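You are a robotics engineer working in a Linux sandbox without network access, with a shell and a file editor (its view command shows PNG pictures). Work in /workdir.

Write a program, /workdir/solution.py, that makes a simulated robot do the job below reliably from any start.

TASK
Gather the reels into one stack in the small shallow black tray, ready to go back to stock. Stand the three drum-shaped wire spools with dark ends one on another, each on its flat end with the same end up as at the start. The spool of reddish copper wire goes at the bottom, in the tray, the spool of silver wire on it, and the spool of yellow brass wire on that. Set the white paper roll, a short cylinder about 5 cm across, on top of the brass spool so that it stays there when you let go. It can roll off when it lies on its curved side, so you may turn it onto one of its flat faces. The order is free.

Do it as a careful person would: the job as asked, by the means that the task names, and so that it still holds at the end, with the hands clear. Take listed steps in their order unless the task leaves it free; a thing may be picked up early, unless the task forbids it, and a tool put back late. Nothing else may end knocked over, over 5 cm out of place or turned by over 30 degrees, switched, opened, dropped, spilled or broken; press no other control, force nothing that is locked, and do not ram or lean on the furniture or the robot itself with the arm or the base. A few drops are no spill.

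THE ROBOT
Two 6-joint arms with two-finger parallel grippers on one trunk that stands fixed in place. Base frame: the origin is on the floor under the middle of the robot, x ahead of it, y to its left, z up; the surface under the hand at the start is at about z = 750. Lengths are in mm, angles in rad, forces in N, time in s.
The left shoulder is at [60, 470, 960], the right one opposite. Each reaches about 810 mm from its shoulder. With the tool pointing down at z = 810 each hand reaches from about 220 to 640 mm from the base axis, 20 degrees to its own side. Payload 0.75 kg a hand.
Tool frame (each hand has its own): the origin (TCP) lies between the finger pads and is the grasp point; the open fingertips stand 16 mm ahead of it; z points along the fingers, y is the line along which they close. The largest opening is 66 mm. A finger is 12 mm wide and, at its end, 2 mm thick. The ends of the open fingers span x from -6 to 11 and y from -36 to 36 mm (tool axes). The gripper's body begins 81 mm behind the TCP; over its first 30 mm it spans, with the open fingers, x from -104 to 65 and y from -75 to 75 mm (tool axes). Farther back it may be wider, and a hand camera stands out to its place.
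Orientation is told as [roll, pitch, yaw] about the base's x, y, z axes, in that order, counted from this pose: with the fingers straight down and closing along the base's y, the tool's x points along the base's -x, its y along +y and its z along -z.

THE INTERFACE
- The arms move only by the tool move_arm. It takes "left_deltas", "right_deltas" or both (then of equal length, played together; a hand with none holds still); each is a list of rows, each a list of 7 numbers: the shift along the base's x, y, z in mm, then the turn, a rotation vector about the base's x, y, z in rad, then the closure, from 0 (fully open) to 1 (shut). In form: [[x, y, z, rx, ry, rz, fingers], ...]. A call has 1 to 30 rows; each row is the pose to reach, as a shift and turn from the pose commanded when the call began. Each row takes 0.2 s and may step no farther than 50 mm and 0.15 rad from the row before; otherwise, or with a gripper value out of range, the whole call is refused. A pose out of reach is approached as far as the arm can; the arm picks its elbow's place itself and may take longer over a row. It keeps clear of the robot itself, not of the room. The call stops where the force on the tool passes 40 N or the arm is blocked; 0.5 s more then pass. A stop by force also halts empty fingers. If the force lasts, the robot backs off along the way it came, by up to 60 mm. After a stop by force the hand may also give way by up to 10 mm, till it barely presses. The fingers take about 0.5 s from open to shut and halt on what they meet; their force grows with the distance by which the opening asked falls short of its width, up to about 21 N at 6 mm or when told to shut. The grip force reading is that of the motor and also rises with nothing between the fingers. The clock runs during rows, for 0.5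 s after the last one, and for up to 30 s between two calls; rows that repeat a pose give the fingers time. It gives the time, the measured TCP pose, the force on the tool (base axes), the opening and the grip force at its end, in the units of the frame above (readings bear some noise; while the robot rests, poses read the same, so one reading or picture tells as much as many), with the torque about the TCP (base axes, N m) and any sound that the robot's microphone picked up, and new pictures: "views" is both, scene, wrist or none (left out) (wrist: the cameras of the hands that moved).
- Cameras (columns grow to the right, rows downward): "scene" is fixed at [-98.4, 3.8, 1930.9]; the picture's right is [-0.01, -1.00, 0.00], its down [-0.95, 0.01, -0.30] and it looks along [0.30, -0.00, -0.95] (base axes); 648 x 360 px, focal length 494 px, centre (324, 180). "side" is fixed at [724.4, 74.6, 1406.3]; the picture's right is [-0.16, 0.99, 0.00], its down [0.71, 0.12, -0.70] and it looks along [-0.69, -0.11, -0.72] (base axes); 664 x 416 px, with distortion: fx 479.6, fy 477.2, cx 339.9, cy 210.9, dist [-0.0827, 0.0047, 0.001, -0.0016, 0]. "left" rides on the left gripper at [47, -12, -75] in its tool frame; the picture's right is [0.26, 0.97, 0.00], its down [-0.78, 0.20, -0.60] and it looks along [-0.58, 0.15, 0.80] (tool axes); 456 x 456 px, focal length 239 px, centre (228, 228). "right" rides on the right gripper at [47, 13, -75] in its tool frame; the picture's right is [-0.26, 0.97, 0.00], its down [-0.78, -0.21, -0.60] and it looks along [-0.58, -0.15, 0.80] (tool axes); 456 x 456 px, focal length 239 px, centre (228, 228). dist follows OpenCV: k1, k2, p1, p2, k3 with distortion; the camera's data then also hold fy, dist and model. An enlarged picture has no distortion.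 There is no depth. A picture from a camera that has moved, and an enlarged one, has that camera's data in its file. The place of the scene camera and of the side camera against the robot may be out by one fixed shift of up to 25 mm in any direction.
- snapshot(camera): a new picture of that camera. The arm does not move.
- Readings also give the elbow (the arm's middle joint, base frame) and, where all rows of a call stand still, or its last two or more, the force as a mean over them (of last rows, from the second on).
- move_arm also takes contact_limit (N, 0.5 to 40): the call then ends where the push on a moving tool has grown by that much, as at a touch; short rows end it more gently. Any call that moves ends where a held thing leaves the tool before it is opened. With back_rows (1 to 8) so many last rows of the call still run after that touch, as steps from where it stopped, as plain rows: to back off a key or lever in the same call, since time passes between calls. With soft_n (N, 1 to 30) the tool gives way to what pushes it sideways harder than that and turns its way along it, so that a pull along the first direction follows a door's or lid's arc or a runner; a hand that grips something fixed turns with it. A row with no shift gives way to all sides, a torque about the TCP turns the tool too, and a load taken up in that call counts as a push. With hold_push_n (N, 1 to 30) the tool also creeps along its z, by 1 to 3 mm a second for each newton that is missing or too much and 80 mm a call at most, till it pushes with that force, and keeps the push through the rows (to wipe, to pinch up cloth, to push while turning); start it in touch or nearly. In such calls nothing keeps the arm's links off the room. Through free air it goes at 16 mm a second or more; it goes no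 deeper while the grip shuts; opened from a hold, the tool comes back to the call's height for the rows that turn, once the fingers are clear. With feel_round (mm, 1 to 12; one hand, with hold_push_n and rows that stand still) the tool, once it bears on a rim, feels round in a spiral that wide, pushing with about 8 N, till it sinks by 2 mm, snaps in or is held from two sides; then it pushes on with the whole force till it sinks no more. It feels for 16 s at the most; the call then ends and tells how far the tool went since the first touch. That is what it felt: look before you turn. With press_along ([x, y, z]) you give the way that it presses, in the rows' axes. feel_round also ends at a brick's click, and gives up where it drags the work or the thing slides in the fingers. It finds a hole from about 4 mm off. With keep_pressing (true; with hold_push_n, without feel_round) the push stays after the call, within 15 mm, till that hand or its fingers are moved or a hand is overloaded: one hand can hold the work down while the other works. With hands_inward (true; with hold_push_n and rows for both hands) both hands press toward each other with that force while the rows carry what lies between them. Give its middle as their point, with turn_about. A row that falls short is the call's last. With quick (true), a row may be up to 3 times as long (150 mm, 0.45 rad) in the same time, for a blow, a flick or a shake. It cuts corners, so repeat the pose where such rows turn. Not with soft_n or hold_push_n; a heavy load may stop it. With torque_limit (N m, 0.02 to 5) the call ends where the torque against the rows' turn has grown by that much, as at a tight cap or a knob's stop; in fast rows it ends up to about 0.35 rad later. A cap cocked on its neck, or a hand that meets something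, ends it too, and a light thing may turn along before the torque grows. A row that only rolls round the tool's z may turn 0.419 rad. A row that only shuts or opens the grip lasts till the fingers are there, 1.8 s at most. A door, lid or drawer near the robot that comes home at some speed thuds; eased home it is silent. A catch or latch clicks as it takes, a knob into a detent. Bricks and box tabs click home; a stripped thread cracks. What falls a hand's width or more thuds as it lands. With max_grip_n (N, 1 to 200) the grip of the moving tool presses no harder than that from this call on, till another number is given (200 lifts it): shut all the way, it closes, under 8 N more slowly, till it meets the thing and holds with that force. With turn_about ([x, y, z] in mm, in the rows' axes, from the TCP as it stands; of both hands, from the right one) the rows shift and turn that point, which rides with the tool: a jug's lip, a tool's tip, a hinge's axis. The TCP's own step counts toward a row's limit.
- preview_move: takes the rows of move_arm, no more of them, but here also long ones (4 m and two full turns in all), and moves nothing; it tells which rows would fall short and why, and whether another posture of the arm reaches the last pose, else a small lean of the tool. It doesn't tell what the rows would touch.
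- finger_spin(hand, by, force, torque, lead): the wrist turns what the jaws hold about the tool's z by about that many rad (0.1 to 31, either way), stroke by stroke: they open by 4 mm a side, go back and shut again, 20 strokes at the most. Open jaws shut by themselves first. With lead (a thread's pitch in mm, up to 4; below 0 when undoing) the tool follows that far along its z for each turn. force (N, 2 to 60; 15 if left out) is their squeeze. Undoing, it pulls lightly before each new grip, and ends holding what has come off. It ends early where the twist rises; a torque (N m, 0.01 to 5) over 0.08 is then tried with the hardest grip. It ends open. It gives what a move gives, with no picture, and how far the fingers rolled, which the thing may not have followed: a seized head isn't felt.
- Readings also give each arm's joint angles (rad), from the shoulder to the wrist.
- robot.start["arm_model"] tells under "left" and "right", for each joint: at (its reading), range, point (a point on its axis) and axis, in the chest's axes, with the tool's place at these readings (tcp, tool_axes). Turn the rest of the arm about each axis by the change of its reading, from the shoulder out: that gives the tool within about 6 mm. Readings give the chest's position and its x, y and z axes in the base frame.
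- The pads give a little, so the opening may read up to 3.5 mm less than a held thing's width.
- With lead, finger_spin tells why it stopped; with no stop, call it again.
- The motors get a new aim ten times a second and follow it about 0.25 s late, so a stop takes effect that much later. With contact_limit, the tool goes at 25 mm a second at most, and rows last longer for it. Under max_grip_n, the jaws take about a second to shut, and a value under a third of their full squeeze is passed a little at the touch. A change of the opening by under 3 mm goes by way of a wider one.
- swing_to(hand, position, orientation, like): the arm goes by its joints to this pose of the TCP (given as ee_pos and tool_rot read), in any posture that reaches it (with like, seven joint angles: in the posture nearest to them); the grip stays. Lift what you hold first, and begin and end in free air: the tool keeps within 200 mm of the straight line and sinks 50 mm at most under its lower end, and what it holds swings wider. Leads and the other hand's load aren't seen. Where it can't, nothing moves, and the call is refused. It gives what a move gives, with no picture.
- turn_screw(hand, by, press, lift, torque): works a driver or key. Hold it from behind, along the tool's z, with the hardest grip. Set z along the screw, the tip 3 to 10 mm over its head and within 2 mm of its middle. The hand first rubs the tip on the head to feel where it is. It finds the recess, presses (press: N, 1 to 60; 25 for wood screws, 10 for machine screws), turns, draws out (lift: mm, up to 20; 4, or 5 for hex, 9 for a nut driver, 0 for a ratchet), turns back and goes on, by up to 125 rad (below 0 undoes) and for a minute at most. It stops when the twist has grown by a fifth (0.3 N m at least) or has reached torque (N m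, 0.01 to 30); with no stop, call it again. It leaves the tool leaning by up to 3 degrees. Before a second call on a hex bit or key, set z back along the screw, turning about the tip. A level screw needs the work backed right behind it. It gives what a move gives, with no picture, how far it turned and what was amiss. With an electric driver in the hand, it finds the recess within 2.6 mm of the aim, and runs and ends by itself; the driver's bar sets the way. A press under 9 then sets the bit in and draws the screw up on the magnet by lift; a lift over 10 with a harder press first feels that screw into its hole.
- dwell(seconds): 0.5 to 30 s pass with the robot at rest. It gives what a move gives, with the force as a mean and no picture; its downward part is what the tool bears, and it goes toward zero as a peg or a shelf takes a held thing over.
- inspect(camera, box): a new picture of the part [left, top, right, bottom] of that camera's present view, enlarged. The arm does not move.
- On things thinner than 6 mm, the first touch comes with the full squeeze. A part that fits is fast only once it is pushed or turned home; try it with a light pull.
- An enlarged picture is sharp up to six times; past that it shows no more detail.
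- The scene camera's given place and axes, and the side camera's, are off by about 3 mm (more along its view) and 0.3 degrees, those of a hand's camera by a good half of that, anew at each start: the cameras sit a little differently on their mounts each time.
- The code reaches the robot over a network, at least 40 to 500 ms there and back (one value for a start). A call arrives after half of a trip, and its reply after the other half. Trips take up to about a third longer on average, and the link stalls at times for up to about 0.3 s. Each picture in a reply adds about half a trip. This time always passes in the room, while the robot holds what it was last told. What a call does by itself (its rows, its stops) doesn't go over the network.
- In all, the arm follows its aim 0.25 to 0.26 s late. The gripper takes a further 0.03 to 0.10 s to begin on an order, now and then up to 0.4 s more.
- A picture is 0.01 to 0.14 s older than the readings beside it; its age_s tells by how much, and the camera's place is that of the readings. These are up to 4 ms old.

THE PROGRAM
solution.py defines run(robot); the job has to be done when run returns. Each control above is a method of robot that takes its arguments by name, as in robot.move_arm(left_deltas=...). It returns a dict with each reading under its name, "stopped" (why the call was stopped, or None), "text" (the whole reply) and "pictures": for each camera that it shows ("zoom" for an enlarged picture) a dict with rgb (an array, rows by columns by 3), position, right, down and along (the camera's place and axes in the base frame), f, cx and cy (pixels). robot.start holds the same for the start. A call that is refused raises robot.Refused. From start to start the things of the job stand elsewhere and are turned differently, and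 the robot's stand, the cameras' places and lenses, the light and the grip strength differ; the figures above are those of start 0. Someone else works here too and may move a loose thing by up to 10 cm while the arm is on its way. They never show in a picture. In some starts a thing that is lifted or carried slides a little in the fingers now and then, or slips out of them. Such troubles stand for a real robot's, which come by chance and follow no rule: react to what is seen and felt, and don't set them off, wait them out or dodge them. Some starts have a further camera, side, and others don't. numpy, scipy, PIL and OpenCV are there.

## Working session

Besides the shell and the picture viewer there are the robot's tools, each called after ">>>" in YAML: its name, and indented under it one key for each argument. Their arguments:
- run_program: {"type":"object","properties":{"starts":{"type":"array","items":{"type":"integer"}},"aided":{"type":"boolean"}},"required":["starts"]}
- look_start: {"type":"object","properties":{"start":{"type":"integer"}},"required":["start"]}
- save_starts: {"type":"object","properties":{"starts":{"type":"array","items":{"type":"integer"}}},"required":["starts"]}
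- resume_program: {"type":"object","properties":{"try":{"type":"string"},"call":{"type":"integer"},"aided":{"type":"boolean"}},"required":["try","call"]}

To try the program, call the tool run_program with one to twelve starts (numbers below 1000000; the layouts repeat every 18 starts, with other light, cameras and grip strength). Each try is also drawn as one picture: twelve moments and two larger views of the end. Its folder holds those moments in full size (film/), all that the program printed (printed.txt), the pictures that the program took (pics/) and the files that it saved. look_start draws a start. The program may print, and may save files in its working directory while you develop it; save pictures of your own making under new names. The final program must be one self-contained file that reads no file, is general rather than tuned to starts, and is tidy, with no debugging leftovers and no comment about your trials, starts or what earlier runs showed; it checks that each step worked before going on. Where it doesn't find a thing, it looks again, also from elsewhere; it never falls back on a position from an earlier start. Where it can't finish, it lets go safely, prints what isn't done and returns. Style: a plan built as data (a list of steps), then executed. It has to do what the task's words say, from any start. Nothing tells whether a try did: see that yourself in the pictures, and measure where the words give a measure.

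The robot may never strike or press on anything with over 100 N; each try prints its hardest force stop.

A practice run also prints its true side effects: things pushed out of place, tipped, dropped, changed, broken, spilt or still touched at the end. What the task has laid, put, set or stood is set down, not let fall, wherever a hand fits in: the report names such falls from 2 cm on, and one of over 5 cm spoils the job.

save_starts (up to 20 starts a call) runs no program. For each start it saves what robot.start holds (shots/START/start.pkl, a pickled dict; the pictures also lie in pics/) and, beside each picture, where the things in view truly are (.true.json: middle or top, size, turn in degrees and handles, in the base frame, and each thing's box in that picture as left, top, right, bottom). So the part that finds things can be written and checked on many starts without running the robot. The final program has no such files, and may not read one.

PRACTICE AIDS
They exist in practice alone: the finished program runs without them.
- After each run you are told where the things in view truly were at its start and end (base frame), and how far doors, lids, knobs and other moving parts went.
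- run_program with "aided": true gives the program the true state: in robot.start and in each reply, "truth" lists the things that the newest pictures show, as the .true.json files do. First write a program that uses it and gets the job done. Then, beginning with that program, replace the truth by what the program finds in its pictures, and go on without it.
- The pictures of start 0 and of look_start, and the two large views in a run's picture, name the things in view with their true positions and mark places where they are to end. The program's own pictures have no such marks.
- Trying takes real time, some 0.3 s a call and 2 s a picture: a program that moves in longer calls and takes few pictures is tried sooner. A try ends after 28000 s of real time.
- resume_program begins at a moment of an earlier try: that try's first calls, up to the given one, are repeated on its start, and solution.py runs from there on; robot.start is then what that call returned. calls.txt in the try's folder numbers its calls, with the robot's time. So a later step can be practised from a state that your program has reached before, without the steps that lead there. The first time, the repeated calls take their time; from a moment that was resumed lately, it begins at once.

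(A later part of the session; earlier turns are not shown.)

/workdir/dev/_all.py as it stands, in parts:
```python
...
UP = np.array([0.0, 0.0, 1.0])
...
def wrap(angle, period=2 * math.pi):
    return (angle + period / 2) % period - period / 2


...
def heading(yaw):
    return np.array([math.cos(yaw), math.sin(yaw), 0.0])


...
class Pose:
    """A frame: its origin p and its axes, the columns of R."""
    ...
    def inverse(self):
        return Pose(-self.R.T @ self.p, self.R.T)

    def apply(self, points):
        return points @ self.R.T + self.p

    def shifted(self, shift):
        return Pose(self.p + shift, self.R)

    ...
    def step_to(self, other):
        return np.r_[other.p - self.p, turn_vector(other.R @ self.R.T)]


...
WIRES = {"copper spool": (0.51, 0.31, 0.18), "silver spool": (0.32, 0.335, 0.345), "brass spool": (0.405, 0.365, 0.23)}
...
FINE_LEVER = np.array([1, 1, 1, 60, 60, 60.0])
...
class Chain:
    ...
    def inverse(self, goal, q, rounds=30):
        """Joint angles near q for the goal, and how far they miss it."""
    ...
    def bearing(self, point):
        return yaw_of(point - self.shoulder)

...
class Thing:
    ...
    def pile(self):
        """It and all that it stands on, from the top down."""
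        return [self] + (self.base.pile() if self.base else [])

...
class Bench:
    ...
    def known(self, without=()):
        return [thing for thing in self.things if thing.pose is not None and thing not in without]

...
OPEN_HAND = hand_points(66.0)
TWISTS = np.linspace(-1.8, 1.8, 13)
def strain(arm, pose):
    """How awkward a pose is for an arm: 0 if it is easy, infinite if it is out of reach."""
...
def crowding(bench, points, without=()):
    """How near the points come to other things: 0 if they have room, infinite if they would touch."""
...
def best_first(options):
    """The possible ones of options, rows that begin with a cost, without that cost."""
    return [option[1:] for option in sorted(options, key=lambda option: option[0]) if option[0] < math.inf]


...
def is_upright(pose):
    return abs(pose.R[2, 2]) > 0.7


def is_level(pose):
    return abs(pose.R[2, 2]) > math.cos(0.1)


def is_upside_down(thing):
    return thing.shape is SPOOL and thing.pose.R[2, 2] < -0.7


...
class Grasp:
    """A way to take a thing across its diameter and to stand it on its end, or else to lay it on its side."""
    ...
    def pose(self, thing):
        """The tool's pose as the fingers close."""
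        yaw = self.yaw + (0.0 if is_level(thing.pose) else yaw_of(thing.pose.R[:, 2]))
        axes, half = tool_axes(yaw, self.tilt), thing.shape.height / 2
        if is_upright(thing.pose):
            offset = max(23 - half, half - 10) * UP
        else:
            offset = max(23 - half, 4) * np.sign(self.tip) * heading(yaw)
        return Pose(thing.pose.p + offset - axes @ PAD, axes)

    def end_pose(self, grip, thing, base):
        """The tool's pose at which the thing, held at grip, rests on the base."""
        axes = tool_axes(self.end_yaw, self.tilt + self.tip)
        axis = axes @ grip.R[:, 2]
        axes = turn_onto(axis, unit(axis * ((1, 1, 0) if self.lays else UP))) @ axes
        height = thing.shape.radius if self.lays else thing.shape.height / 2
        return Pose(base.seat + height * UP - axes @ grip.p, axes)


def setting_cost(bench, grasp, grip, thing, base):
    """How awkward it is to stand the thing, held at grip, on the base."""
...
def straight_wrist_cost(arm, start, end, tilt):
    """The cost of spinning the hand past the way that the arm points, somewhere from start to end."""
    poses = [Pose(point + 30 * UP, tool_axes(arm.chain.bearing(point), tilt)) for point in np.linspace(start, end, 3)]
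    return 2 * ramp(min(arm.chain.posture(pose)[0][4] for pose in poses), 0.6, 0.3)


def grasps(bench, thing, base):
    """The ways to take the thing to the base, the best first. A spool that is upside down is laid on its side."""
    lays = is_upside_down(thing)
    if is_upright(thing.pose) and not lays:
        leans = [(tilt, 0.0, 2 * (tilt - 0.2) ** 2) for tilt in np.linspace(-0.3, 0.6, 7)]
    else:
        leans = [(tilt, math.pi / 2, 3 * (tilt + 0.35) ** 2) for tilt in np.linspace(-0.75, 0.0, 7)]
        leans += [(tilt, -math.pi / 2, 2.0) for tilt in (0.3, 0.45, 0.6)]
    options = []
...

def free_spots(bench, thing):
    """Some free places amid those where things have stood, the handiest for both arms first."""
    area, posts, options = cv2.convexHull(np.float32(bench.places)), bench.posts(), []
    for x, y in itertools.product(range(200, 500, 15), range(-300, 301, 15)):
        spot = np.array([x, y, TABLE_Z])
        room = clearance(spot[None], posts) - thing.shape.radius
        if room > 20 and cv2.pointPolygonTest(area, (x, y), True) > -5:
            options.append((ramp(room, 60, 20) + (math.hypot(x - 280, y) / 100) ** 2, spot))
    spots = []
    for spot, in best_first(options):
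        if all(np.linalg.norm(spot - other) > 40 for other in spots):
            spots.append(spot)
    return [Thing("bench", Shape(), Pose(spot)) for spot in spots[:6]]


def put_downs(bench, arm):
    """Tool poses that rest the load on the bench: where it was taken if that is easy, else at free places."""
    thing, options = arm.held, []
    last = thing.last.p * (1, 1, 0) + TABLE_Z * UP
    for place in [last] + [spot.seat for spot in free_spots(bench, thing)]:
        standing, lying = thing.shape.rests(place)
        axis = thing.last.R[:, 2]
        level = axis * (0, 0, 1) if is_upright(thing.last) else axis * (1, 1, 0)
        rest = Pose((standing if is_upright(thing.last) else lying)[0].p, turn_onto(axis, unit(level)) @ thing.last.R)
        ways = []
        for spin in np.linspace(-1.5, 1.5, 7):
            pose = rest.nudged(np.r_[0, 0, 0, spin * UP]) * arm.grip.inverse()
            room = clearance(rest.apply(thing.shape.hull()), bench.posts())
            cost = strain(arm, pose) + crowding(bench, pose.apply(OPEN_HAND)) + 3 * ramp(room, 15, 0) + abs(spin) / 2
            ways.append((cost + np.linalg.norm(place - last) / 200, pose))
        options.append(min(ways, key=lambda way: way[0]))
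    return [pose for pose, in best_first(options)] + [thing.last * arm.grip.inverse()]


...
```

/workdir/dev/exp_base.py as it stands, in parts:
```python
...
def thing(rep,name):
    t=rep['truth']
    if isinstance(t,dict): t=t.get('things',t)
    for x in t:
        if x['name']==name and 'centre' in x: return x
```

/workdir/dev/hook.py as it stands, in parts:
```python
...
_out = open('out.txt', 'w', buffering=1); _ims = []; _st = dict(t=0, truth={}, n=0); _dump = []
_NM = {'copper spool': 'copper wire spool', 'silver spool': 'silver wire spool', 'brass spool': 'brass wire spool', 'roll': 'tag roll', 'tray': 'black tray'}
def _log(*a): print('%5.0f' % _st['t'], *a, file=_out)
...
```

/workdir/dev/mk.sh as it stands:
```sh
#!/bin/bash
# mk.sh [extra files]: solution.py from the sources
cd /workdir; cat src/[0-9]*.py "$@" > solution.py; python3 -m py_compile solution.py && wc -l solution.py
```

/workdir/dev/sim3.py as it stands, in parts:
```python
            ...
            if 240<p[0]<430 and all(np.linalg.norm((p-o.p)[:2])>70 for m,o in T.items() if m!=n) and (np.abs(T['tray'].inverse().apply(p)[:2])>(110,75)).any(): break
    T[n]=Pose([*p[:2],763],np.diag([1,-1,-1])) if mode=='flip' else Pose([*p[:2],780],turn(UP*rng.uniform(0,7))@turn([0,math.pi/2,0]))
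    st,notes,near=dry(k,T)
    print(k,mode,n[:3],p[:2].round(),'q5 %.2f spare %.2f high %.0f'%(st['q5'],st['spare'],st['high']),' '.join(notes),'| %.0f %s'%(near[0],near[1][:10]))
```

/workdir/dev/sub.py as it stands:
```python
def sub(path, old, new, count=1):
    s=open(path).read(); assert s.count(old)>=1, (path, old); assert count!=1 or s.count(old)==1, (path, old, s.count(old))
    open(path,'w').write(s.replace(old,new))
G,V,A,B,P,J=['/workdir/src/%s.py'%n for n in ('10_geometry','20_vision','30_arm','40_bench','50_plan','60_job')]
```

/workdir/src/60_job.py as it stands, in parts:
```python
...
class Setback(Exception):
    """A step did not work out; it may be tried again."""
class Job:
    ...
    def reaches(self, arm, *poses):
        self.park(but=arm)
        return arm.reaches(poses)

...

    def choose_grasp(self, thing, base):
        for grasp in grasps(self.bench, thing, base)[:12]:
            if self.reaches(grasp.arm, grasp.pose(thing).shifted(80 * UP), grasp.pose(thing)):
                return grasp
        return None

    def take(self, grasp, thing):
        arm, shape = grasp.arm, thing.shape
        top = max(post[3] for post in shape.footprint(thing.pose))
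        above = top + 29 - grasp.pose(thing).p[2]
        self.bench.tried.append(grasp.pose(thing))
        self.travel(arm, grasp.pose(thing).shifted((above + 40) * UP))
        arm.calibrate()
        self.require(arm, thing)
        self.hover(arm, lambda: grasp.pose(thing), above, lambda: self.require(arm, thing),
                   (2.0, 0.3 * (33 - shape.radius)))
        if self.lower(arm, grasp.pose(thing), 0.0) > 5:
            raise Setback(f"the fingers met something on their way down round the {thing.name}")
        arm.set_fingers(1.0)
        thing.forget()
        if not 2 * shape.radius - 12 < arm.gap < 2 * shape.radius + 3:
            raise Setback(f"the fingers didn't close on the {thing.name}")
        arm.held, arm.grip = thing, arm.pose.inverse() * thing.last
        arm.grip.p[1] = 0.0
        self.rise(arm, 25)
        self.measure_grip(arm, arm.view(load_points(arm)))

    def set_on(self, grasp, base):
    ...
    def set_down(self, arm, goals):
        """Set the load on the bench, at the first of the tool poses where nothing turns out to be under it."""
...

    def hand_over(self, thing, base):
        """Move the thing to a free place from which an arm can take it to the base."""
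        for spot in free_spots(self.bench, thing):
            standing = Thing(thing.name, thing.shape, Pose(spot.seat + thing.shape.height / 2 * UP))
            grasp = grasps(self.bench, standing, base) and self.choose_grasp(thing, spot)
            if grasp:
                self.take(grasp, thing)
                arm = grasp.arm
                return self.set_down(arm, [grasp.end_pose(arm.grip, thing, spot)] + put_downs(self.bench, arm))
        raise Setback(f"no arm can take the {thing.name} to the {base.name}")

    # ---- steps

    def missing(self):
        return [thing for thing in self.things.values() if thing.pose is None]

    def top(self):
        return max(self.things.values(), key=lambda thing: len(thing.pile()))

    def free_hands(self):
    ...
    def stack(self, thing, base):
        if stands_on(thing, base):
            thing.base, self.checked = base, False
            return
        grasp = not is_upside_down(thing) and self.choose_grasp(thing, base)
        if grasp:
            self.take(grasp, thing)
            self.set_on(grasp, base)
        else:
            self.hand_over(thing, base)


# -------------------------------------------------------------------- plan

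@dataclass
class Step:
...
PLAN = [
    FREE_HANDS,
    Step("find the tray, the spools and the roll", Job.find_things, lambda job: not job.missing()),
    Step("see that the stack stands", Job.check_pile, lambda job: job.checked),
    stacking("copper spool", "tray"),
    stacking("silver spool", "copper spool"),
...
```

```bash
cd /workdir; for s in 47 49; do t=$(grep "sits badly" runs/014_start$s/out.txt | head -1 | awk '{print $1}'); awk -v a=$((t-32)) -v b=$((t+22)) '$1>=a && $1<=b' runs/014_start$s/out.txt | grep -v "creep\|approach" | sed 's/  */ /g; s/ wire spool//' | cut -c1-130; echo; done
```

```text
 264 travel l to [369 197 980] off [1.7 -0.3 -2.9] 0.5deg gap 65.6
 264 v050 fit_resting Spool sup 0.71 seen 1.00 d [-1.1 -0.3 2.8] [-4.4 -1.7 5.9] sd [10.0 10.0 6.0]
 264 v051 fit_resting Spool sup 0.33 seen 0.89 d [-5.2 5.9 12.9] [0.3 -1.0 13.8] sd [10.0 10.0 6.0]
 264 v052 fit_resting Spool sup 0.33 seen 0.91 d [-5.9 4.9 14.0] [-1.4 0.8 -0.4] sd [10.0 10.0 6.0]
 264 v053 fit_resting Spool sup 0.29 seen 1.00 d [-1.1 0.9 2.9] [-0.9 -1.0 -1.6] sd [10.0 10.0 6.0]
 264 examine [463 126 773]
 274 travel l to [364 211 895] off [-1.8 -0.2 -0.0] 0.3deg gap 65.6
 274 v054 fit_resting Spool sup 0.73 seen 1.00 d [-0.7 0.1 2.8] [-4.2 -1.5 6.5] sd [10.0 10.0 6.0]
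 274 check_pile 
 278 travel l to [368 127 926] off [0.3 1.2 2.9] 0.4deg gap 65.6
 278 v055 measure Tray sup 0.94 seen 0.75 d [-0.9 1.9 1.4] [-0.0 1.0 0.4] sd [8.0 8.3 5.3]
 278 v056 measure Spool sup 0.59 seen 0.99 d [-1.6 -0.2 1.7] [0.2 0.5 0.1] sd [6.1 6.2 2.8]
 278 take left yaw 3.14 tilt 0.30 tip 0.0 brass spool
 284 travel l to [465 122 863] off [-0.6 0.1 -0.4] 0.4deg gap 65.6
 284 v057 measure Spool sup 0.81 seen 1.00 d [-0.3 0.1 -0.1] [-0.1 0.0 -0.1] sd [5.5 5.5 5.3]
 286 v058 measure Spool sup 0.80 seen 0.99 d [0.4 -0.4 0.2] [-0.0 0.1 -0.2] sd [1.7 1.7 2.1]
 292 lower z off -1.9 gap 65.6 F [-9.9, 7.2, 5.3]
 293 set_fingers gap 55.9 grip 22.7 at [464.5 123.3 782.1]
 296 TRUTH brass [464.0, 128.0, 794.0] 41.0 19
 296 v059 fit_held Spool sup 0.68 seen 0.83 d [0.1 -0.7 -0.3] [-0.2 0.2 -0.1] sd [1.0 3.9 4.0]
 296 measure_grip [4.6 -0.0 9.0] axis [0.04 -0.01 -1.00]
 296 set_on left yaw 3.14 tilt 0.30 tip 0.0 silver spool
 296 PRINT While trying to stand the brass spool on the silver spool: the brass spool sits badly in the fingers.
 296 free_hands 
 296 set_down left 
 300 TRUTH brass [319.0, 107.0, 785.0] 42.0 0
 300 travel l to [321 100 797] off [-0.7 0.7 -2.7] 0.5deg gap 55.9
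 303 TRUTH brass [320.0, 105.0, 763.0] 42.0 0
 303 lower z off 0.5 gap 55.9 F [1.3, -0.1, 15.9]
 305 set_fingers gap 65.9 grip 0.0 at [321.7 98.6 772.3]
 314 travel l to [246 210 980] off [2.1 -1.9 -0.1] 0.3deg gap 65.9
 314 v060 fit_resting Spool sup 0.81 seen 1.00 d [-0.4 0.1 0.4] [0.0 0.4 0.0] sd [10.0 10.0 6.0]
 314 examine [319 105 763]

 74 travel l to [296 138 980] off [-0.7 -1.8 -1.7] 0.2deg gap 65.7
 74 v015 fit_resting Spool sup 0.64 seen 1.00 d [0.2 -0.3 -3.5] [-0.1 6.5 5.0] sd [10.0 10.0 6.0]
 74 v016 fit_resting Spool sup 0.24 seen 1.00 d [6.3 -4.3 -10.0] [-0.6 -0.5 -8.0] sd [10.0 10.0 6.0]
 74 v017 fit_resting Spool sup 0.23 seen 1.00 d [0.7 -2.8 -2.7] [-0.9 0.3 -2.8] sd [10.0 10.0 6.0]
 74 v018 fit_resting Spool sup 0.23 seen 1.00 d [0.8 -2.0 -2.6] [-1.5 0.2 -6.5] sd [10.0 10.0 6.0]
 74 v019 fit_resting Spool sup 0.25 seen 1.00 d [-1.6 0.6 0.8] [-1.0 -0.5 -3.4] sd [10.0 10.0 6.0]
 74 examine [355 36 772]
 82 travel l to [282 144 895] off [-1.7 -0.6 -2.2] 0.2deg gap 65.7
 82 v020 fit_resting Spool sup 0.66 seen 0.99 d [1.0 -2.7 -3.5] [-0.0 6.6 4.9] sd [10.0 10.0 6.0]
 82 check_pile 
 87 travel l to [411 108 874] off [-1.1 1.0 -0.4] 0.3deg gap 65.7
 87 v021 measure Tray sup 0.91 seen 0.87 d [0.9 2.9 -1.5] [0.7 0.3 0.9] sd [12.1 9.7 7.0]
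 87 take left yaw 3.14 tilt 0.15 tip 0.0 copper spool
 93 travel l to [358 34 865] off [0.2 -0.3 2.8] 0.4deg gap 65.7
 93 v022 measure Spool sup 0.79 seen 1.00 d [-1.0 -3.8 1.6] [-0.3 -0.3 -0.3] sd [6.2 6.2 5.8]
 96 v023 measure Spool sup 0.83 seen 1.00 d [0.1 0.0 -0.1] [0.1 0.2 0.2] sd [1.7 1.6 2.1]
 102 lower z off 0.9 gap 65.7 F [-1.7, 1.2, 5.2]
 103 set_fingers gap 56.4 grip 33.4 at [358.0 30.9 784.5]
 105 TRUTH copper [352.0, 32.0, 794.0] 113.0 22
 105 v024 fit_held Spool sup 0.79 seen 0.73 d [0.0 -0.5 -0.1] [0.2 0.5 0.1] sd [4.0 0.8 4.0]
 105 measure_grip [5.5 -0.5 10.8] axis [0.24 0.02 -0.97]
 105 set_on left yaw 3.14 tilt 0.15 tip 0.0 tray
 105 PRINT While trying to stand the copper spool on the tray: the copper spool sits badly in the fingers.
 105 free_hands 
 105 set_down left 
 108 TRUTH copper [321.0, 73.0, 791.0] 115.0 1
 108 travel l to [328 76 797] off [2.5 -2.8 3.2] 0.8deg gap 56.4
 110 TRUTH copper [319.0, 74.0, 763.0] 115.0 0
 110 lower z off 0.1 gap 56.4 F [-6.2, 8.6, 12.9]
 112 set_fingers gap 65.7 grip 0.1 at [328.0 75.7 765.6]
 120 travel l to [250 182 980] off [-0.8 -4.1 0.7] 0.7deg gap 66.0
 120 v025 fit_resting Spool sup 0.77 seen 1.00 d [1.0 0.0 -1.2] [0.2 0.3 0.0] sd [10.0 10.0 6.0]
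 120 examine [321 76 762]
 125 travel l to [249 185 895] off [-1.6 1.6 0.3] 0.2deg gap 66.0
 125 v026 fit_resting Spool sup 0.80 seen 1.00 d [1.0 -1.3 -1.1] [0.4 0.4 0.0] sd [10.0 10.0 6.0]
```

```bash
cd /workdir; python3 - <<'E'
exec(open('dev/sub.py').read())
s=open(P).read()
a=s.index("def grasps("); b=s.index("def free_spots(")
s=s[:a]+'''def grasps(bench, thing, base, lays=False):
    """The ways to take the thing to the base, the best first. None leaves a spool upside down."""
    if is_upright(thing.pose) != lays:
        leans = [(tilt, 0.0, 2 * (tilt - 0.2) ** 2) for tilt in np.linspace(-0.3, 0.6, 7)]
    else:
        leans = [(tilt, math.pi / 2, 3 * (tilt + 0.35) ** 2) for tilt in np.linspace(-0.75, 0.0, 7)]
        leans += [(tilt, -math.pi / 2, 2.0) for tilt in (0.3, 0.45, 0.6)]
    level, options = is_level(thing.pose), []
    for arm, (tilt, tip, lean_cost), side in itertools.product(bench.arms, leans, [0.0] if level else [0.0, math.pi]):
        kind = Grasp(arm, side, tilt, tip, lays=lays)
        if is_upside_down(kind.outcome(thing, base)):
            continue
        end_twists = wrap(TWISTS + math.pi * (tip < 0))
        end_yaws = arm.chain.bearing(base.seat) + end_twists
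        grip = kind.grip(thing)
        end_costs = [setting_cost(bench, replace(kind, end_yaw=yaw), grip, thing, base) for yaw in end_yaws]
        passing = straight_wrist_cost(arm, thing.pose.p, base.seat, tilt)
        for yaw in arm.chain.bearing(thing.pose.p) + TWISTS if level else [side]:
            pose = replace(kind, yaw=yaw).pose(thing)
            twist = arm.chain.twist(pose)
            costs = end_costs + 0.12 * np.abs(end_twists - twist) + passing * (end_twists * twist < 0.01)
            cost = lean_cost + costs.min() + 0.6 * math.sin(twist) ** 2
            if cost < math.inf:
                cost += crowding(bench, pose.apply(OPEN_HAND), thing.pile()[:-1] or [thing]) + strain(arm, pose)
                cost += sum(np.linalg.norm(pose.step_to(tried) * FINE_LEVER) < 25 for tried in bench.tried)
                options.append((cost, replace(kind, yaw=yaw, end_yaw=end_yaws[costs.argmin()])))
    return [way for way, in best_first(options)]


'''+s[b:]
open(P,'w').write(s)
sub(P,'''def put_downs(''','''def stopovers(bench, thing, base):
    """Grasps that take the thing to a free place from which it can go on to the base, or at least be stood up."""
    stands = is_upright(thing.pose) and not is_upside_down(thing)
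    for lays, spot in itertools.product([False] if stands else [False, True], free_spots(bench, thing)):
        for best, spin in itertools.product(grasps(bench, thing, spot, lays)[:1], (0, 0.9, -0.9) if lays else (0,)):
            grasp = replace(best, end_yaw=best.end_yaw + spin)
            if setting_cost(bench, grasp, grasp.grip(thing), thing, spot) < math.inf:
                moved = grasp.outcome(thing, spot)
                if grasps(bench, moved, base) or (lays and grasps(bench, moved, spot)):
                    yield grasp, spot


def put_downs(''')
sub(P,"np.sign(self.tip) * heading(yaw)","np.sign(self.tip or 1) * heading(yaw)")
sub(P,'''    def end_pose(self, grip, thing, base):''','''    def grip(self, thing):
        """Where the thing should then sit in the tool frame."""
        return self.pose(thing).inverse() * thing.pose

    def outcome(self, thing, base):
        """The thing as it should come to rest."""
        return Thing(thing.name, thing.shape, self.end_pose(self.grip(thing), thing, base) * self.grip(thing))

    def end_pose(self, grip, thing, base):''')
sub(B,'''        return [thing for thing in self.things if thing.pose is not None and thing not in without]''',
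'''        names = [thing.name for thing in without]
        return [thing for thing in self.things if thing.pose is not None and thing.name not in names]''')
s=open(J).read()
a=s.index("    def hand_over("); b=s.index("    # ---- steps")
s=s[:a]+'''    def hand_over(self, thing, base):
        """Move the thing to a free place from which it is easier to take to the base."""
        for grasp, spot in stopovers(self.bench, thing, base):
            if self.can_take(grasp, thing):
                self.take(grasp, thing)
                arm = grasp.arm
                return self.set_down(arm, [grasp.end_pose(arm.grip, thing, spot)] + put_downs(self.bench, arm))
        raise Setback(f"no arm can take the {thing.name} to the {base.name}")

'''+s[b:]
a=s.index("    def choose_grasp("); b=s.index("    def take(")
s=s[:a]+'''    def can_take(self, grasp, thing):
        return self.reaches(grasp.arm, grasp.pose(thing).shifted(80 * UP), grasp.pose(thing))

'''+s[b:]
a=s.index("        grasp = not is_upside_down"); b=s.index("\n\n# -------------------------------------------------------------------- plan")
s=s[:a]+'''        for grasp in grasps(self.bench, thing, base)[:12]:
            if self.can_take(grasp, thing):
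                self.take(grasp, thing)
                return self.set_on(grasp, base)
        self.hand_over(thing, base)
'''+s[b:]
open(J,'w').write(s)
s=open('dev/sim3.py').read()
s=s.replace("    T[n]=Pose([*p[:2],763]","    if seed%2==0: n='copper spool'; p=T['tray'].apply(np.array([rng.uniform(-25,25),0,0]))\n    T[n]=Pose([*p[:2],763]").replace("    st,notes,near=dry","    if seed%2==0: T[n]=T[n].shifted(4*UP)\n    st,notes,near=dry")
open('dev/sim3.py','w').write(s)
E
dev/mk.sh; time (python3 dev/sim3.py 1 5 7 14 17 2 3 12 13 > /tmp/a.txt 2>&1 & python3 dev/sim3.py 2 0 1 2 3 4 5 6 7 8 9 10 11 > /tmp/b.txt 2>&1; wait); cat /tmp/a.txt /tmp/b.txt
```

```text
1623 solution.py
5 lie cop [337. -15.] q5 0.51 spare 0.27 high 112 r-0.3/0.30 RELAY(380,-225,780 up -0.0) r-0.9/-0.62 r-0.3/0.15 r-0.3/0.60 r+1.5/-0.12 | 2 cash box
7 lie cop [317.  12.] q5 0.96 spare 0.44 high 25 l+1.9/-0.50 FAIL the copper spool sits badly in the fingers | 45 bench scal
14 lie cop [262.  -9.] q5 0.54 spare 0.31 high 112 l-1.6/0.15 RELAY(320,90,780 up -0.0) l-1.2/-0.50 r-0.9/-0.15 l+0.9/0.60 r+0.9/-0.38 | 61 cash box
17 lie cop [308.  95.] q5 0.46 spare 0.25 high 112 l-1.7/0.15 RELAY(290,0,780 up -0.0) r-2.5/-0.62 r+1.5/0.45 l+0.3/0.15 r-0.6/-0.38 | 53 bench scal
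2 flip sil [ 273. -104.] q5 0.35 spare 0.18 high 112 l-1.5/0.15 r+0.6/-0.62 RELAY(260,15,780 up 0.0) r+0.9/-0.25 l+0.3/0.15 r-2.4/-0.25 | 33 cash box
3 flip sil [273. -51.] q5 0.35 spare 0.22 high 112 r+0.6/0.45 l+1.8/-0.50 RELAY(275,60,780 up -0.0) l-0.9/-0.25 l+0.9/0.60 r-0.2/-0.25 | 47 cash box
12 flip cop [343.  11.] q5 0.32 spare 0.28 high 112 l-1.8/-0.62 RELAY(350,105,780 up 0.0) l+0.9/-0.50 r-0.9/0.30 l+0.9/0.60 r+1.3/0.00 | 49 malachite 
13 flip cop [ 376. -137.] q5 0.32 spare 0.33 high 112 r+0.9/-0.50 RELAY(335,75,780 up 0.0) l+1.5/-0.50 r-0.9/0.30 l+0.9/0.60 r-0.5/-0.12 | 78 bench scal
0 lie cop [396.   4.] q5 0.54 spare 0.28 high 122 l+2.2/-0.62 r+1.5/0.30 l+0.9/0.45 r-0.5/0.00 | 34 bench scal
1 lie cop [393. -22.] q5 0.40 spare 0.19 high 112 l-1.1/0.45 RELAY(290,-0,780 up -0.0) r-2.2/-0.62 r-0.3/0.15 l+1.2/0.45 r-1.4/-0.25 | 36 cash box
2 flip cop [385.  33.] q5 0.48 spare 0.23 high 112 l-1.8/-0.50 RELAY(290,15,780 up 0.0) l-0.6/0.15 RELAY(320,135,780 up -0.0) l-0.3/-0.62 l-0.3/0.45 l+0.3/0.15 r-2.4/-0.25 | 33 cash box
3 lie cop [386. -49.] q5 0.55 spare 0.26 high 112 r-1.0/0.15 RELAY(275,15,780 up -0.0) l+1.4/-0.62 r-1.2/0.00 l+0.9/0.60 r-0.2/-0.25 | 43 bench scal
4 lie cop [505.  65.] q5 0.88 spare 0.32 high 29 l+2.3/-0.50 FAIL the copper spool sits badly in the fingers | 26 bench scal
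5 lie cop [ 454. -122.] q5 0.51 spare 0.23 high 112 r+2.1/-0.15 RELAY(335,-45,780 up -0.0) r-1.3/-0.62 r-0.3/0.15 r-0.3/0.60 r+1.5/-0.12 | 13 cash box
6 lie cop [408.  33.] q5 0.46 spare 0.21 high 112 l+1.6/-0.50 l-0.3/0.30 l+0.9/0.30 r-2.6/-0.38 | 9 cash box
7 flip cop [369. 100.] q5 0.38 spare 0.32 high 49 l-1.8/-0.62 RELAY(305,-15,780 up 0.0) r-2.8/-0.50 FAIL the copper spool sits badly in the fingers | 82 bench scal
8 lie cop [382.  -2.] q5 0.44 spare 0.20 high 29 r+2.9/-0.50 FAIL the copper spool sits badly in the fingers | 71 bench scal
9 flip cop [394.  24.] q5 0.29 spare 0.28 high 112 l-1.8/-0.50 RELAY(305,-74,780 up 0.0) r-2.4/-0.62 r+1.8/0.45 l+0.3/0.15 r-1.4/-0.38 | 71 bench scal
10 lie cop [447. -16.] q5 0.53 spare 0.24 high 29 r-2.8/-0.50 FAIL the copper spool sits badly in the fingers | 43 bench scal
11 flip cop [455.  33.] q5 0.82 spare 0.57 high 0 FAIL no arm can take the copper spool to the tray | 159 cash box
real	1m4.738s
user	1m54.641s
sys	0m0.234s
```

```bash
cd /workdir; cat > dev/flip.py <<'E'

# ---- development only: first turns one spool upside down, to try the recovery
_stack = Job.stack; _f = dict(n=0)
def _stack2(self, thing, base):
    which = list(WIRES)[int(abs(self.tray.pose.p[1])) // 25 % 3] if 'name' not in _f else _f['name']
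    _f['name'] = which
    if thing.name == which and _f['n'] < 2:
        self.dropped = True
        if not is_upright(thing.pose): _f['n'] = 1
        thing.pose = thing.pose * Pose(R=np.diag([1, -1, -1])); _log('FORCED FLIP', _f['n'], thing.name)
        try: self.hand_over(thing, base)
        finally:
            if thing.pose is not None: thing.pose = thing.pose * Pose(R=np.diag([1, -1, -1]))
        if _f['n'] == 1 and is_upright(thing.last): _f['n'] = 2
        return
    return _stack(self, thing, base)
Job.stack = _stack2
for _s in PLAN: _s.action = getattr(Job, _s.action.__name__) if _s.action.__name__ != 'stack' else _stack2
E
dev/mk.sh dev/hook.py dev/flip.py
```

```text
1724 solution.py
```

>>> run_program:
  starts: [50,51,52]
  aided: true

```text
start 50: the program crashed; ended at 0 s after 0 calls; force stops 0; side effects: none; picture: runs/015_start50/film.png
truly, at the start (base frame, mm): copper wire spool middle [309.0, 76.0, 763.0], turned -84.0 degrees; black tray top [381.0, -53.0, 754.0], turned -109.0 degrees; silver wire spool middle [228.0, -120.0, 763.0], turned 11.0 degrees; brass wire spool middle [362.0, 211.0, 763.0], turned -131.0 degrees; tag roll middle [296.0, -310.0, 775.0], turned -96.0 degrees; bench scale tare button middle [499.0, -145.0, 769.0], slid to -0.0 (shut 0.0, open 2.0); black tray middle [381.0, -53.0, 758.0], turned -109.0 degrees; cash box key middle [491.0, -359.0, 796.0], turned to 0.0 degrees (shut 0.0, open 90.0); lid of the cash box middle [562.0, -355.0, 828.0], turned to -0.0 degrees (shut 0.0, open 100.0); bench scale middle [585.0, -90.0, 759.0], turned -90.0 degrees; cash box middle [558.0, -355.0, 777.0], turned -90.0 degrees; coin middle [498.0, 15.0, 751.0], turned -20.0 degrees; coin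 middle [472.0, 38.0, 751.0], turned -90.0 degrees; coin middle [526.0, 42.0, 751.0], turned 50.0 degrees; rubber stamp middle [585.0, 55.0, 789.0], turned 0.0 degrees; glass cleaner spray trigger middle [763.0, -100.0, 975.0], turned to -0.0 degrees (shut 0.0, open 20.0)
truly, at the end (base frame, mm): copper wire spool middle [309.0, 76.0, 763.0], turned -84.0 degrees; black tray top [381.0, -53.0, 754.0], turned -109.0 degrees; silver wire spool middle [228.0, -120.0, 763.0], turned 11.0 degrees; brass wire spool middle [362.0, 211.0, 763.0], turned -131.0 degrees; tag roll middle [296.0, -310.0, 775.0], turned -96.0 degrees; bench scale tare button middle [499.0, -145.0, 769.0], slid to -0.0 (shut 0.0, open 2.0); black tray middle [381.0, -53.0, 758.0], turned -109.0 degrees; cash box key middle [491.0, -359.0, 796.0], turned to 0.0 degrees (shut 0.0, open 90.0); lid of the cash box middle [562.0, -355.0, 828.0], turned to -0.0 degrees (shut 0.0, open 100.0); bench scale middle [585.0, -90.0, 759.0], turned -90.0 degrees; cash box middle [558.0, -355.0, 777.0], turned -90.0 degrees; coin middle [498.0, 15.0, 751.0], turned -20.0 degrees; coin middle [472.0, 38.0, 751.0], turned -90.0 degrees; coin middle [526.0, 42.0, 751.0], turned 50.0 degrees; rubber stamp middle [585.0, 55.0, 789.0], turned 0.0 degrees; glass cleaner spray trigger middle [763.0, -100.0, 975.0], turned to -0.0 degrees (shut 0.0, open 20.0)
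truly, parts that move: bench scale tare button slides from 0 (shut) to 2 (open) mm: -0 at the start, -0 to -0 on the way, -0 at the end; cash box key turns from 0 (shut) to 90 (open) degrees: 0 at the start, 0 to 0 on the way, 0 at the end; lid of the cash box turns from 0 (shut) to 100 (open) degrees: -0 at the start, -0 to -0 on the way, -0 at the end; glass cleaner spray trigger turns from 0 (shut) to 20 (open) degrees: -0 at the start, -0 to -0 on the way, -0 at the end
Traceback (most recent call last):
  File "solution.py", line 1724, in <module>
    for _s in PLAN: _s.action = getattr(Job, _s.action.__name__) if _s.action.__name__ != 'stack' else _stack2
                                ~~~~~~~^^^^^^^^^^^^^^^^^^^^^^^^^
AttributeError: type object 'Job' has no attribute 'g'

start 51: the program crashed; ended at 0 s after 0 calls; force stops 0; side effects: none; picture: runs/015_start51/film.png
truly, at the start (base frame, mm): copper wire spool middle [301.0, 120.0, 763.0], turned 39.0 degrees; black tray top [453.0, 19.0, 754.0], turned 96.0 degrees; silver wire spool middle [337.0, -92.0, 763.0], turned 129.0 degrees; brass wire spool middle [372.0, 265.0, 763.0], turned -81.0 degrees; tag roll middle [431.0, -296.0, 775.0], turned 102.0 degrees; malachite wrapped pendant middle [520.0, 265.0, 754.0], turned -90.0 degrees; black tray middle [453.0, 19.0, 758.0], turned 96.0 degrees; box lid middle [595.0, 315.0, 797.0], turned -90.0 degrees; rose quartz wrapped pendant middle [520.0, 380.0, 754.0], turned -90.0 degrees; coin middle [522.0, 38.0, 751.0], turned -90.0 degrees; gift box middle [595.0, 315.0, 773.0], turned -90.0 degrees; garnet wrapped pendant middle [526.0, 409.0, 754.0], turned -90.0 degrees; coin middle [548.0, 15.0, 751.0], turned -20.0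 degrees; coin middle [576.0, 42.0, 751.0], turned 50.0 degrees; rubber stamp middle [635.0, 55.0, 789.0], turned 0.0 degrees; order card middle [655.0, 165.0, 751.0], turned -90.0 degrees
truly, at the end (base frame, mm): copper wire spool middle [301.0, 120.0, 763.0], turned 39.0 degrees; black tray top [453.0, 19.0, 754.0], turned 96.0 degrees; silver wire spool middle [337.0, -92.0, 763.0], turned 129.0 degrees; brass wire spool middle [372.0, 265.0, 763.0], turned -81.0 degrees; tag roll middle [431.0, -296.0, 775.0], turned 102.0 degrees; malachite wrapped pendant middle [520.0, 265.0, 754.0], turned -90.0 degrees; black tray middle [453.0, 19.0, 758.0], turned 96.0 degrees; box lid middle [595.0, 315.0, 797.0], turned -90.0 degrees; rose quartz wrapped pendant middle [520.0, 380.0, 754.0], turned -90.0 degrees; coin middle [522.0, 38.0, 751.0], turned -90.0 degrees; gift box middle [595.0, 315.0, 773.0], turned -90.0 degrees; garnet wrapped pendant middle [526.0, 409.0, 754.0], turned -90.0 degrees; coin middle [548.0, 15.0, 751.0], turned -20.0 degrees; coin middle [576.0, 42.0, 751.0], turned 50.0 degrees; rubber stamp middle [635.0, 55.0, 789.0], turned 0.0 degrees; order card middle [655.0, 165.0, 751.0], turned -90.0 degrees
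Traceback (most recent call last):
  File "solution.py", line 1724, in <module>
    for _s in PLAN: _s.action = getattr(Job, _s.action.__name__) if _s.action.__name__ != 'stack' else _stack2
                                ~~~~~~~^^^^^^^^^^^^^^^^^^^^^^^^^
AttributeError: type object 'Job' has no attribute 'g'

start 52: the program crashed; ended at 0 s after 0 calls; force stops 0; side effects: none; picture: runs/015_start52/film.png
truly, at the start (base frame, mm): copper wire spool middle [247.0, 21.0, 763.0], turned 173.0 degrees; black tray top [376.0, -23.0, 754.0], turned 108.0 degrees; silver wire spool middle [249.0, -136.0, 763.0], turned 74.0 degrees; brass wire spool middle [288.0, 140.0, 763.0], turned 172.0 degrees; tag roll middle [367.0, -255.0, 775.0], turned 74.0 degrees; black tray middle [376.0, -23.0, 758.0], turned 108.0 degrees; bench scale tare button middle [499.0, -145.0, 769.0], slid to -0.0 (shut 0.0, open 2.0); malachite wrapped pendant middle [470.0, 265.0, 754.0], turned -90.0 degrees; coin middle [472.0, 38.0, 751.0], turned -90.0 degrees; coin middle [498.0, 15.0, 751.0], turned -20.0 degrees; coin middle [526.0, 42.0, 751.0], turned 50.0 degrees; box lid middle [545.0, 315.0, 797.0], turned -90.0 degrees; cash box key middle [491.0, -359.0, 796.0], turned to 0.0 degrees (shut 0.0, open 90.0); rubber stamp middle [585.0, 55.0, 789.0], turned 0.0 degrees; gift box middle [545.0, 315.0, 773.0], turned -90.0 degrees; bench scale middle [585.0, -90.0, 759.0], turned -90.0 degrees
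truly, at the end (base frame, mm): copper wire spool middle [247.0, 21.0, 763.0], turned 173.0 degrees; black tray top [376.0, -23.0, 754.0], turned 108.0 degrees; silver wire spool middle [249.0, -136.0, 763.0], turned 74.0 degrees; brass wire spool middle [288.0, 140.0, 763.0], turned 172.0 degrees; tag roll middle [367.0, -255.0, 775.0], turned 74.0 degrees; black tray middle [376.0, -23.0, 758.0], turned 108.0 degrees; bench scale tare button middle [499.0, -145.0, 769.0], slid to -0.0 (shut 0.0, open 2.0); malachite wrapped pendant middle [470.0, 265.0, 754.0], turned -90.0 degrees; coin middle [472.0, 38.0, 751.0], turned -90.0 degrees; coin middle [498.0, 15.0, 751.0], turned -20.0 degrees; coin middle [526.0, 42.0, 751.0], turned 50.0 degrees; box lid middle [545.0, 315.0, 797.0], turned -90.0 degrees; cash box key middle [491.0, -359.0, 796.0], turned to 0.0 degrees (shut 0.0, open 90.0); rubber stamp middle [585.0, 55.0, 789.0], turned 0.0 degrees; gift box middle [545.0, 315.0, 773.0], turned -90.0 degrees; bench scale middle [585.0, -90.0, 759.0], turned -90.0 degrees
truly, parts that move: bench scale tare button slides from 0 (shut) to 2 (open) mm: -0 at the start, -0 to -0 on the way, -0 at the end; cash box key turns from 0 (shut) to 90 (open) degrees: 0 at the start, 0 to 0 on the way, 0 at the end
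Traceback (most recent call last):
  File "solution.py", line 1724, in <module>
    for _s in PLAN: _s.action = getattr(Job, _s.action.__name__) if _s.action.__name__ != 'stack' else _stack2
                                ~~~~~~~^^^^^^^^^^^^^^^^^^^^^^^^^
AttributeError: type object 'Job' has no attribute 'g'
```

```bash
cd /workdir; sed -i '$d' dev/flip.py; echo "for _s in PLAN[3:7]: _s.action = _stack2" >> dev/flip.py
cat > dev/mk.sh <<'E'
#!/bin/bash
# mk.sh [extra files]: solution.py from the sources
cd /workdir; cat src/[0-9]*.py "$@" > solution.py; (cd /tmp; python3 -c "import runpy; runpy.run_path('/workdir/solution.py')") && wc -l solution.py
E
dev/mk.sh dev/hook.py dev/flip.py
```

```text
1724 solution.py
```

>>> run_program:
  starts: [50,51,52]
  aided: true

```text
start 50: the program ran to its end; ended at 682 s after 354 calls; force stops 0; side effects: none; picture: runs/016_start50/film.png
truly, at the start (base frame, mm): copper wire spool middle [309.0, 76.0, 763.0], turned -84.0 degrees; black tray top [381.0, -53.0, 754.0], turned -109.0 degrees; silver wire spool middle [228.0, -120.0, 763.0], turned 11.0 degrees; brass wire spool middle [362.0, 211.0, 763.0], turned -131.0 degrees; tag roll middle [296.0, -310.0, 775.0], turned -96.0 degrees; bench scale tare button middle [499.0, -145.0, 769.0], slid to -0.0 (shut 0.0, open 2.0); black tray middle [381.0, -53.0, 758.0], turned -109.0 degrees; cash box key middle [491.0, -359.0, 796.0], turned to 0.0 degrees (shut 0.0, open 90.0); lid of the cash box middle [562.0, -355.0, 828.0], turned to -0.0 degrees (shut 0.0, open 100.0); bench scale middle [585.0, -90.0, 759.0], turned -90.0 degrees; cash box middle [558.0, -355.0, 777.0], turned -90.0 degrees; coin middle [498.0, 15.0, 751.0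], turned -20.0 degrees; coin middle [472.0, 38.0, 751.0], turned -90.0 degrees; coin middle [526.0, 42.0, 751.0], turned 50.0 degrees; rubber stamp middle [585.0, 55.0, 789.0], turned 0.0 degrees; glass cleaner spray trigger middle [763.0, -100.0, 975.0], turned to -0.0 degrees (shut 0.0, open 20.0)
truly, at the end (base frame, mm): copper wire spool middle [383.0, -52.0, 767.0], turned -166.0 degrees; black tray top [381.0, -53.0, 754.0], turned -109.0 degrees; silver wire spool middle [381.0, -53.0, 793.0], turned -66.0 degrees; brass wire spool middle [381.0, -54.0, 819.0], turned -166.0 degrees; tag roll middle [382.0, -54.0, 852.0], turned -30.0 degrees; cash box key middle [491.0, -359.0, 796.0], turned to 0.0 degrees (shut 0.0, open 90.0); rose quartz wrapped pendant middle [470.0, 380.0, 754.0], turned -90.0 degrees; garnet wrapped pendant middle [476.0, 409.0, 754.0], turned -90.0 degrees; lid of the cash box middle [562.0, -355.0, 828.0], turned to -0.0 degrees (shut 0.0, open 100.0); malachite wrapped pendant middle [470.0, 265.0, 754.0], turned -90.0 degrees; box lid middle [545.0, 315.0, 797.0], turned -90.0 degrees; gift box middle [545.0, 315.0, 773.0], turned -90.0 degrees; cash box middle [558.0, -355.0, 777.0], turned -90.0 degrees; bench scale tare button middle [499.0, -145.0, 769.0], slid to -0.0 (shut 0.0, open 2.0); black tray middle [381.0, -53.0, 758.0], turned -109.0 degrees
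truly, parts that move: bench scale tare button slides from 0 (shut) to 2 (open) mm: -0 at the start, -0 to -0 on the way, -0 at the end; cash box key turns from 0 (shut) to 90 (open) degrees: 0 at the start, 0 to 0 on the way, 0 at the end; lid of the cash box turns from 0 (shut) to 100 (open) degrees: -0 at the start, -0 to -0 on the way, -0 at the end; glass cleaner spray trigger turns from 0 (shut) to 20 (open) degrees: -0 at the start, -0 to -0 on the way, -0 at the end; turntable switch turns from -12 (shut) to 12 (open) degrees: -12 at the start, -12 to -12 on the way, -12 at the end
While trying to stand the silver spool on the copper spool: the silver spool left the fingers.
The stack stands in the tray.

start 51: the program ran to its end; ended at 828 s after 386 calls; force stops 0; side effects: none; picture: runs/016_start51/film.png
truly, at the start (base frame, mm): copper wire spool middle [301.0, 120.0, 763.0], turned 39.0 degrees; black tray top [453.0, 19.0, 754.0], turned 96.0 degrees; silver wire spool middle [337.0, -92.0, 763.0], turned 129.0 degrees; brass wire spool middle [372.0, 265.0, 763.0], turned -81.0 degrees; tag roll middle [431.0, -296.0, 775.0], turned 102.0 degrees; malachite wrapped pendant middle [520.0, 265.0, 754.0], turned -90.0 degrees; black tray middle [453.0, 19.0, 758.0], turned 96.0 degrees; box lid middle [595.0, 315.0, 797.0], turned -90.0 degrees; rose quartz wrapped pendant middle [520.0, 380.0, 754.0], turned -90.0 degrees; coin middle [522.0, 38.0, 751.0], turned -90.0 degrees; gift box middle [595.0, 315.0, 773.0], turned -90.0 degrees; garnet wrapped pendant middle [526.0, 409.0, 754.0], turned -90.0 degrees; coin middle [548.0, 15.0, 751.0], turned -20.0 degrees; coin middle [576.0, 42.0, 751.0], turned 50.0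 degrees; rubber stamp middle [635.0, 55.0, 789.0], turned 0.0 degrees; order card middle [655.0, 165.0, 751.0], turned -90.0 degrees
truly, at the end (base frame, mm): copper wire spool middle [453.0, 21.0, 767.0], turned 100.0 degrees; black tray top [453.0, 19.0, 754.0], turned 96.0 degrees; silver wire spool middle [455.0, 20.0, 793.0], turned 162.0 degrees; brass wire spool middle [457.0, 18.0, 819.0], turned -46.0 degrees; tag roll middle [458.0, 18.0, 852.0], turned -13.0 degrees; cash box key middle [541.0, -359.0, 796.0], turned to 0.0 degrees (shut 0.0, open 90.0); rose quartz wrapped pendant middle [520.0, 380.0, 754.0], turned -90.0 degrees; garnet wrapped pendant middle [526.0, 409.0, 754.0], turned -90.0 degrees; turquoise wrapped pendant middle [522.0, 528.0, 754.0], turned -90.0 degrees; lid of the cash box middle [612.0, -355.0, 828.0], turned to -0.0 degrees (shut 0.0, open 100.0); malachite wrapped pendant middle [520.0, 265.0, 754.0], turned -90.0 degrees; water jug middle [610.0, 465.0, 822.0], turned 110.0 degrees; box lid middle [595.0, 315.0, 797.0], turned -90.0 degrees; gift box middle [595.0, 315.0, 773.0], turned -90.0 degrees; cash box middle [608.0, -355.0, 777.0], turned -90.0 degrees; jewellery brush middle [540.0, 610.0, 767.0], turned -90.0 degrees
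truly, parts that move: bench scale tare button slides from 0 (shut) to 2 (open) mm: -0 at the start, -0 to -0 on the way, -0 at the end; cash box key turns from 0 (shut) to 90 (open) degrees: 0 at the start, 0 to 0 on the way, 0 at the end; lid of the cash box turns from 0 (shut) to 100 (open) degrees: -0 at the start, -0 to -0 on the way, -0 at the end; turntable switch turns from -12 (shut) to 12 (open) degrees: -12 at the start, -12 to -12 on the way, -12 at the end
While trying to stand the copper spool on the tray: the copper spool is not where it was.
While trying to stand the copper spool on the tray: the left hand doesn't come to rest where it should.
While trying to stand the brass spool on the silver spool: the brass spool sits badly in the fingers.
While trying to stand the brass spool on the silver spool: the brass spool sits badly in the fingers.
The stack stands in the tray.

start 52: the program ran to its end; ended at 643 s after 281 calls; force stops 0; side effects: none; picture: runs/016_start52/film.png
truly, at the start (base frame, mm): copper wire spool middle [247.0, 21.0, 763.0], turned 173.0 degrees; black tray top [376.0, -23.0, 754.0], turned 108.0 degrees; silver wire spool middle [249.0, -136.0, 763.0], turned 74.0 degrees; brass wire spool middle [288.0, 140.0, 763.0], turned 172.0 degrees; tag roll middle [367.0, -255.0, 775.0], turned 74.0 degrees; black tray middle [376.0, -23.0, 758.0], turned 108.0 degrees; bench scale tare button middle [499.0, -145.0, 769.0], slid to -0.0 (shut 0.0, open 2.0); malachite wrapped pendant middle [470.0, 265.0, 754.0], turned -90.0 degrees; coin middle [472.0, 38.0, 751.0], turned -90.0 degrees; coin middle [498.0, 15.0, 751.0], turned -20.0 degrees; coin middle [526.0, 42.0, 751.0], turned 50.0 degrees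; box lid middle [545.0, 315.0, 797.0], turned -90.0 degrees; cash box key middle [491.0, -359.0, 796.0], turned to 0.0 degrees (shut 0.0, open 90.0); rubber stamp middle [585.0, 55.0, 789.0], turned 0.0 degrees; gift box middle [545.0, 315.0, 773.0], turned -90.0 degrees; bench scale middle [585.0, -90.0, 759.0], turned -90.0 degrees
truly, at the end (base frame, mm): copper wire spool middle [373.0, -22.0, 767.0], turned 66.0 degrees; black tray top [374.0, -23.0, 754.0], turned 108.0 degrees; silver wire spool middle [375.0, -23.0, 793.0], turned -69.0 degrees; brass wire spool middle [376.0, -24.0, 819.0], turned 136.0 degrees; tag roll middle [378.0, -22.0, 852.0], turned 175.0 degrees; cash box key middle [491.0, -359.0, 796.0], turned to 0.0 degrees (shut 0.0, open 90.0); rose quartz wrapped pendant middle [470.0, 380.0, 754.0], turned -90.0 degrees; garnet wrapped pendant middle [476.0, 409.0, 754.0], turned -90.0 degrees; lid of the cash box middle [562.0, -355.0, 828.0], turned to -0.0 degrees (shut 0.0, open 100.0); malachite wrapped pendant middle [470.0, 265.0, 754.0], turned -90.0 degrees; box lid middle [545.0, 315.0, 797.0], turned -90.0 degrees; gift box middle [545.0, 315.0, 773.0], turned -90.0 degrees; cash box middle [558.0, -355.0, 777.0], turned -90.0 degrees; bench scale tare button middle [499.0, -145.0, 769.0], slid to -0.0 (shut 0.0, open 2.0)
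truly, parts that move: bench scale tare button slides from 0 (shut) to 2 (open) mm: -0 at the start, -0 to -0 on the way, -0 at the end; cash box key turns from 0 (shut) to 90 (open) degrees: 0 at the start, 0 to 0 on the way, 0 at the end; lid of the cash box turns from 0 (shut) to 100 (open) degrees: -0 at the start, -0 to -0 on the way, -0 at the end; turntable switch turns from -12 (shut) to 12 (open) degrees: -12 at the start, -12 to -12 on the way, -12 at the end
While trying to stand the copper spool on the tray: the copper spool doesn't settle on the tray.
While trying to stand the roll on the brass spool: the roll is not where it was.
The stack stands in the tray.
```

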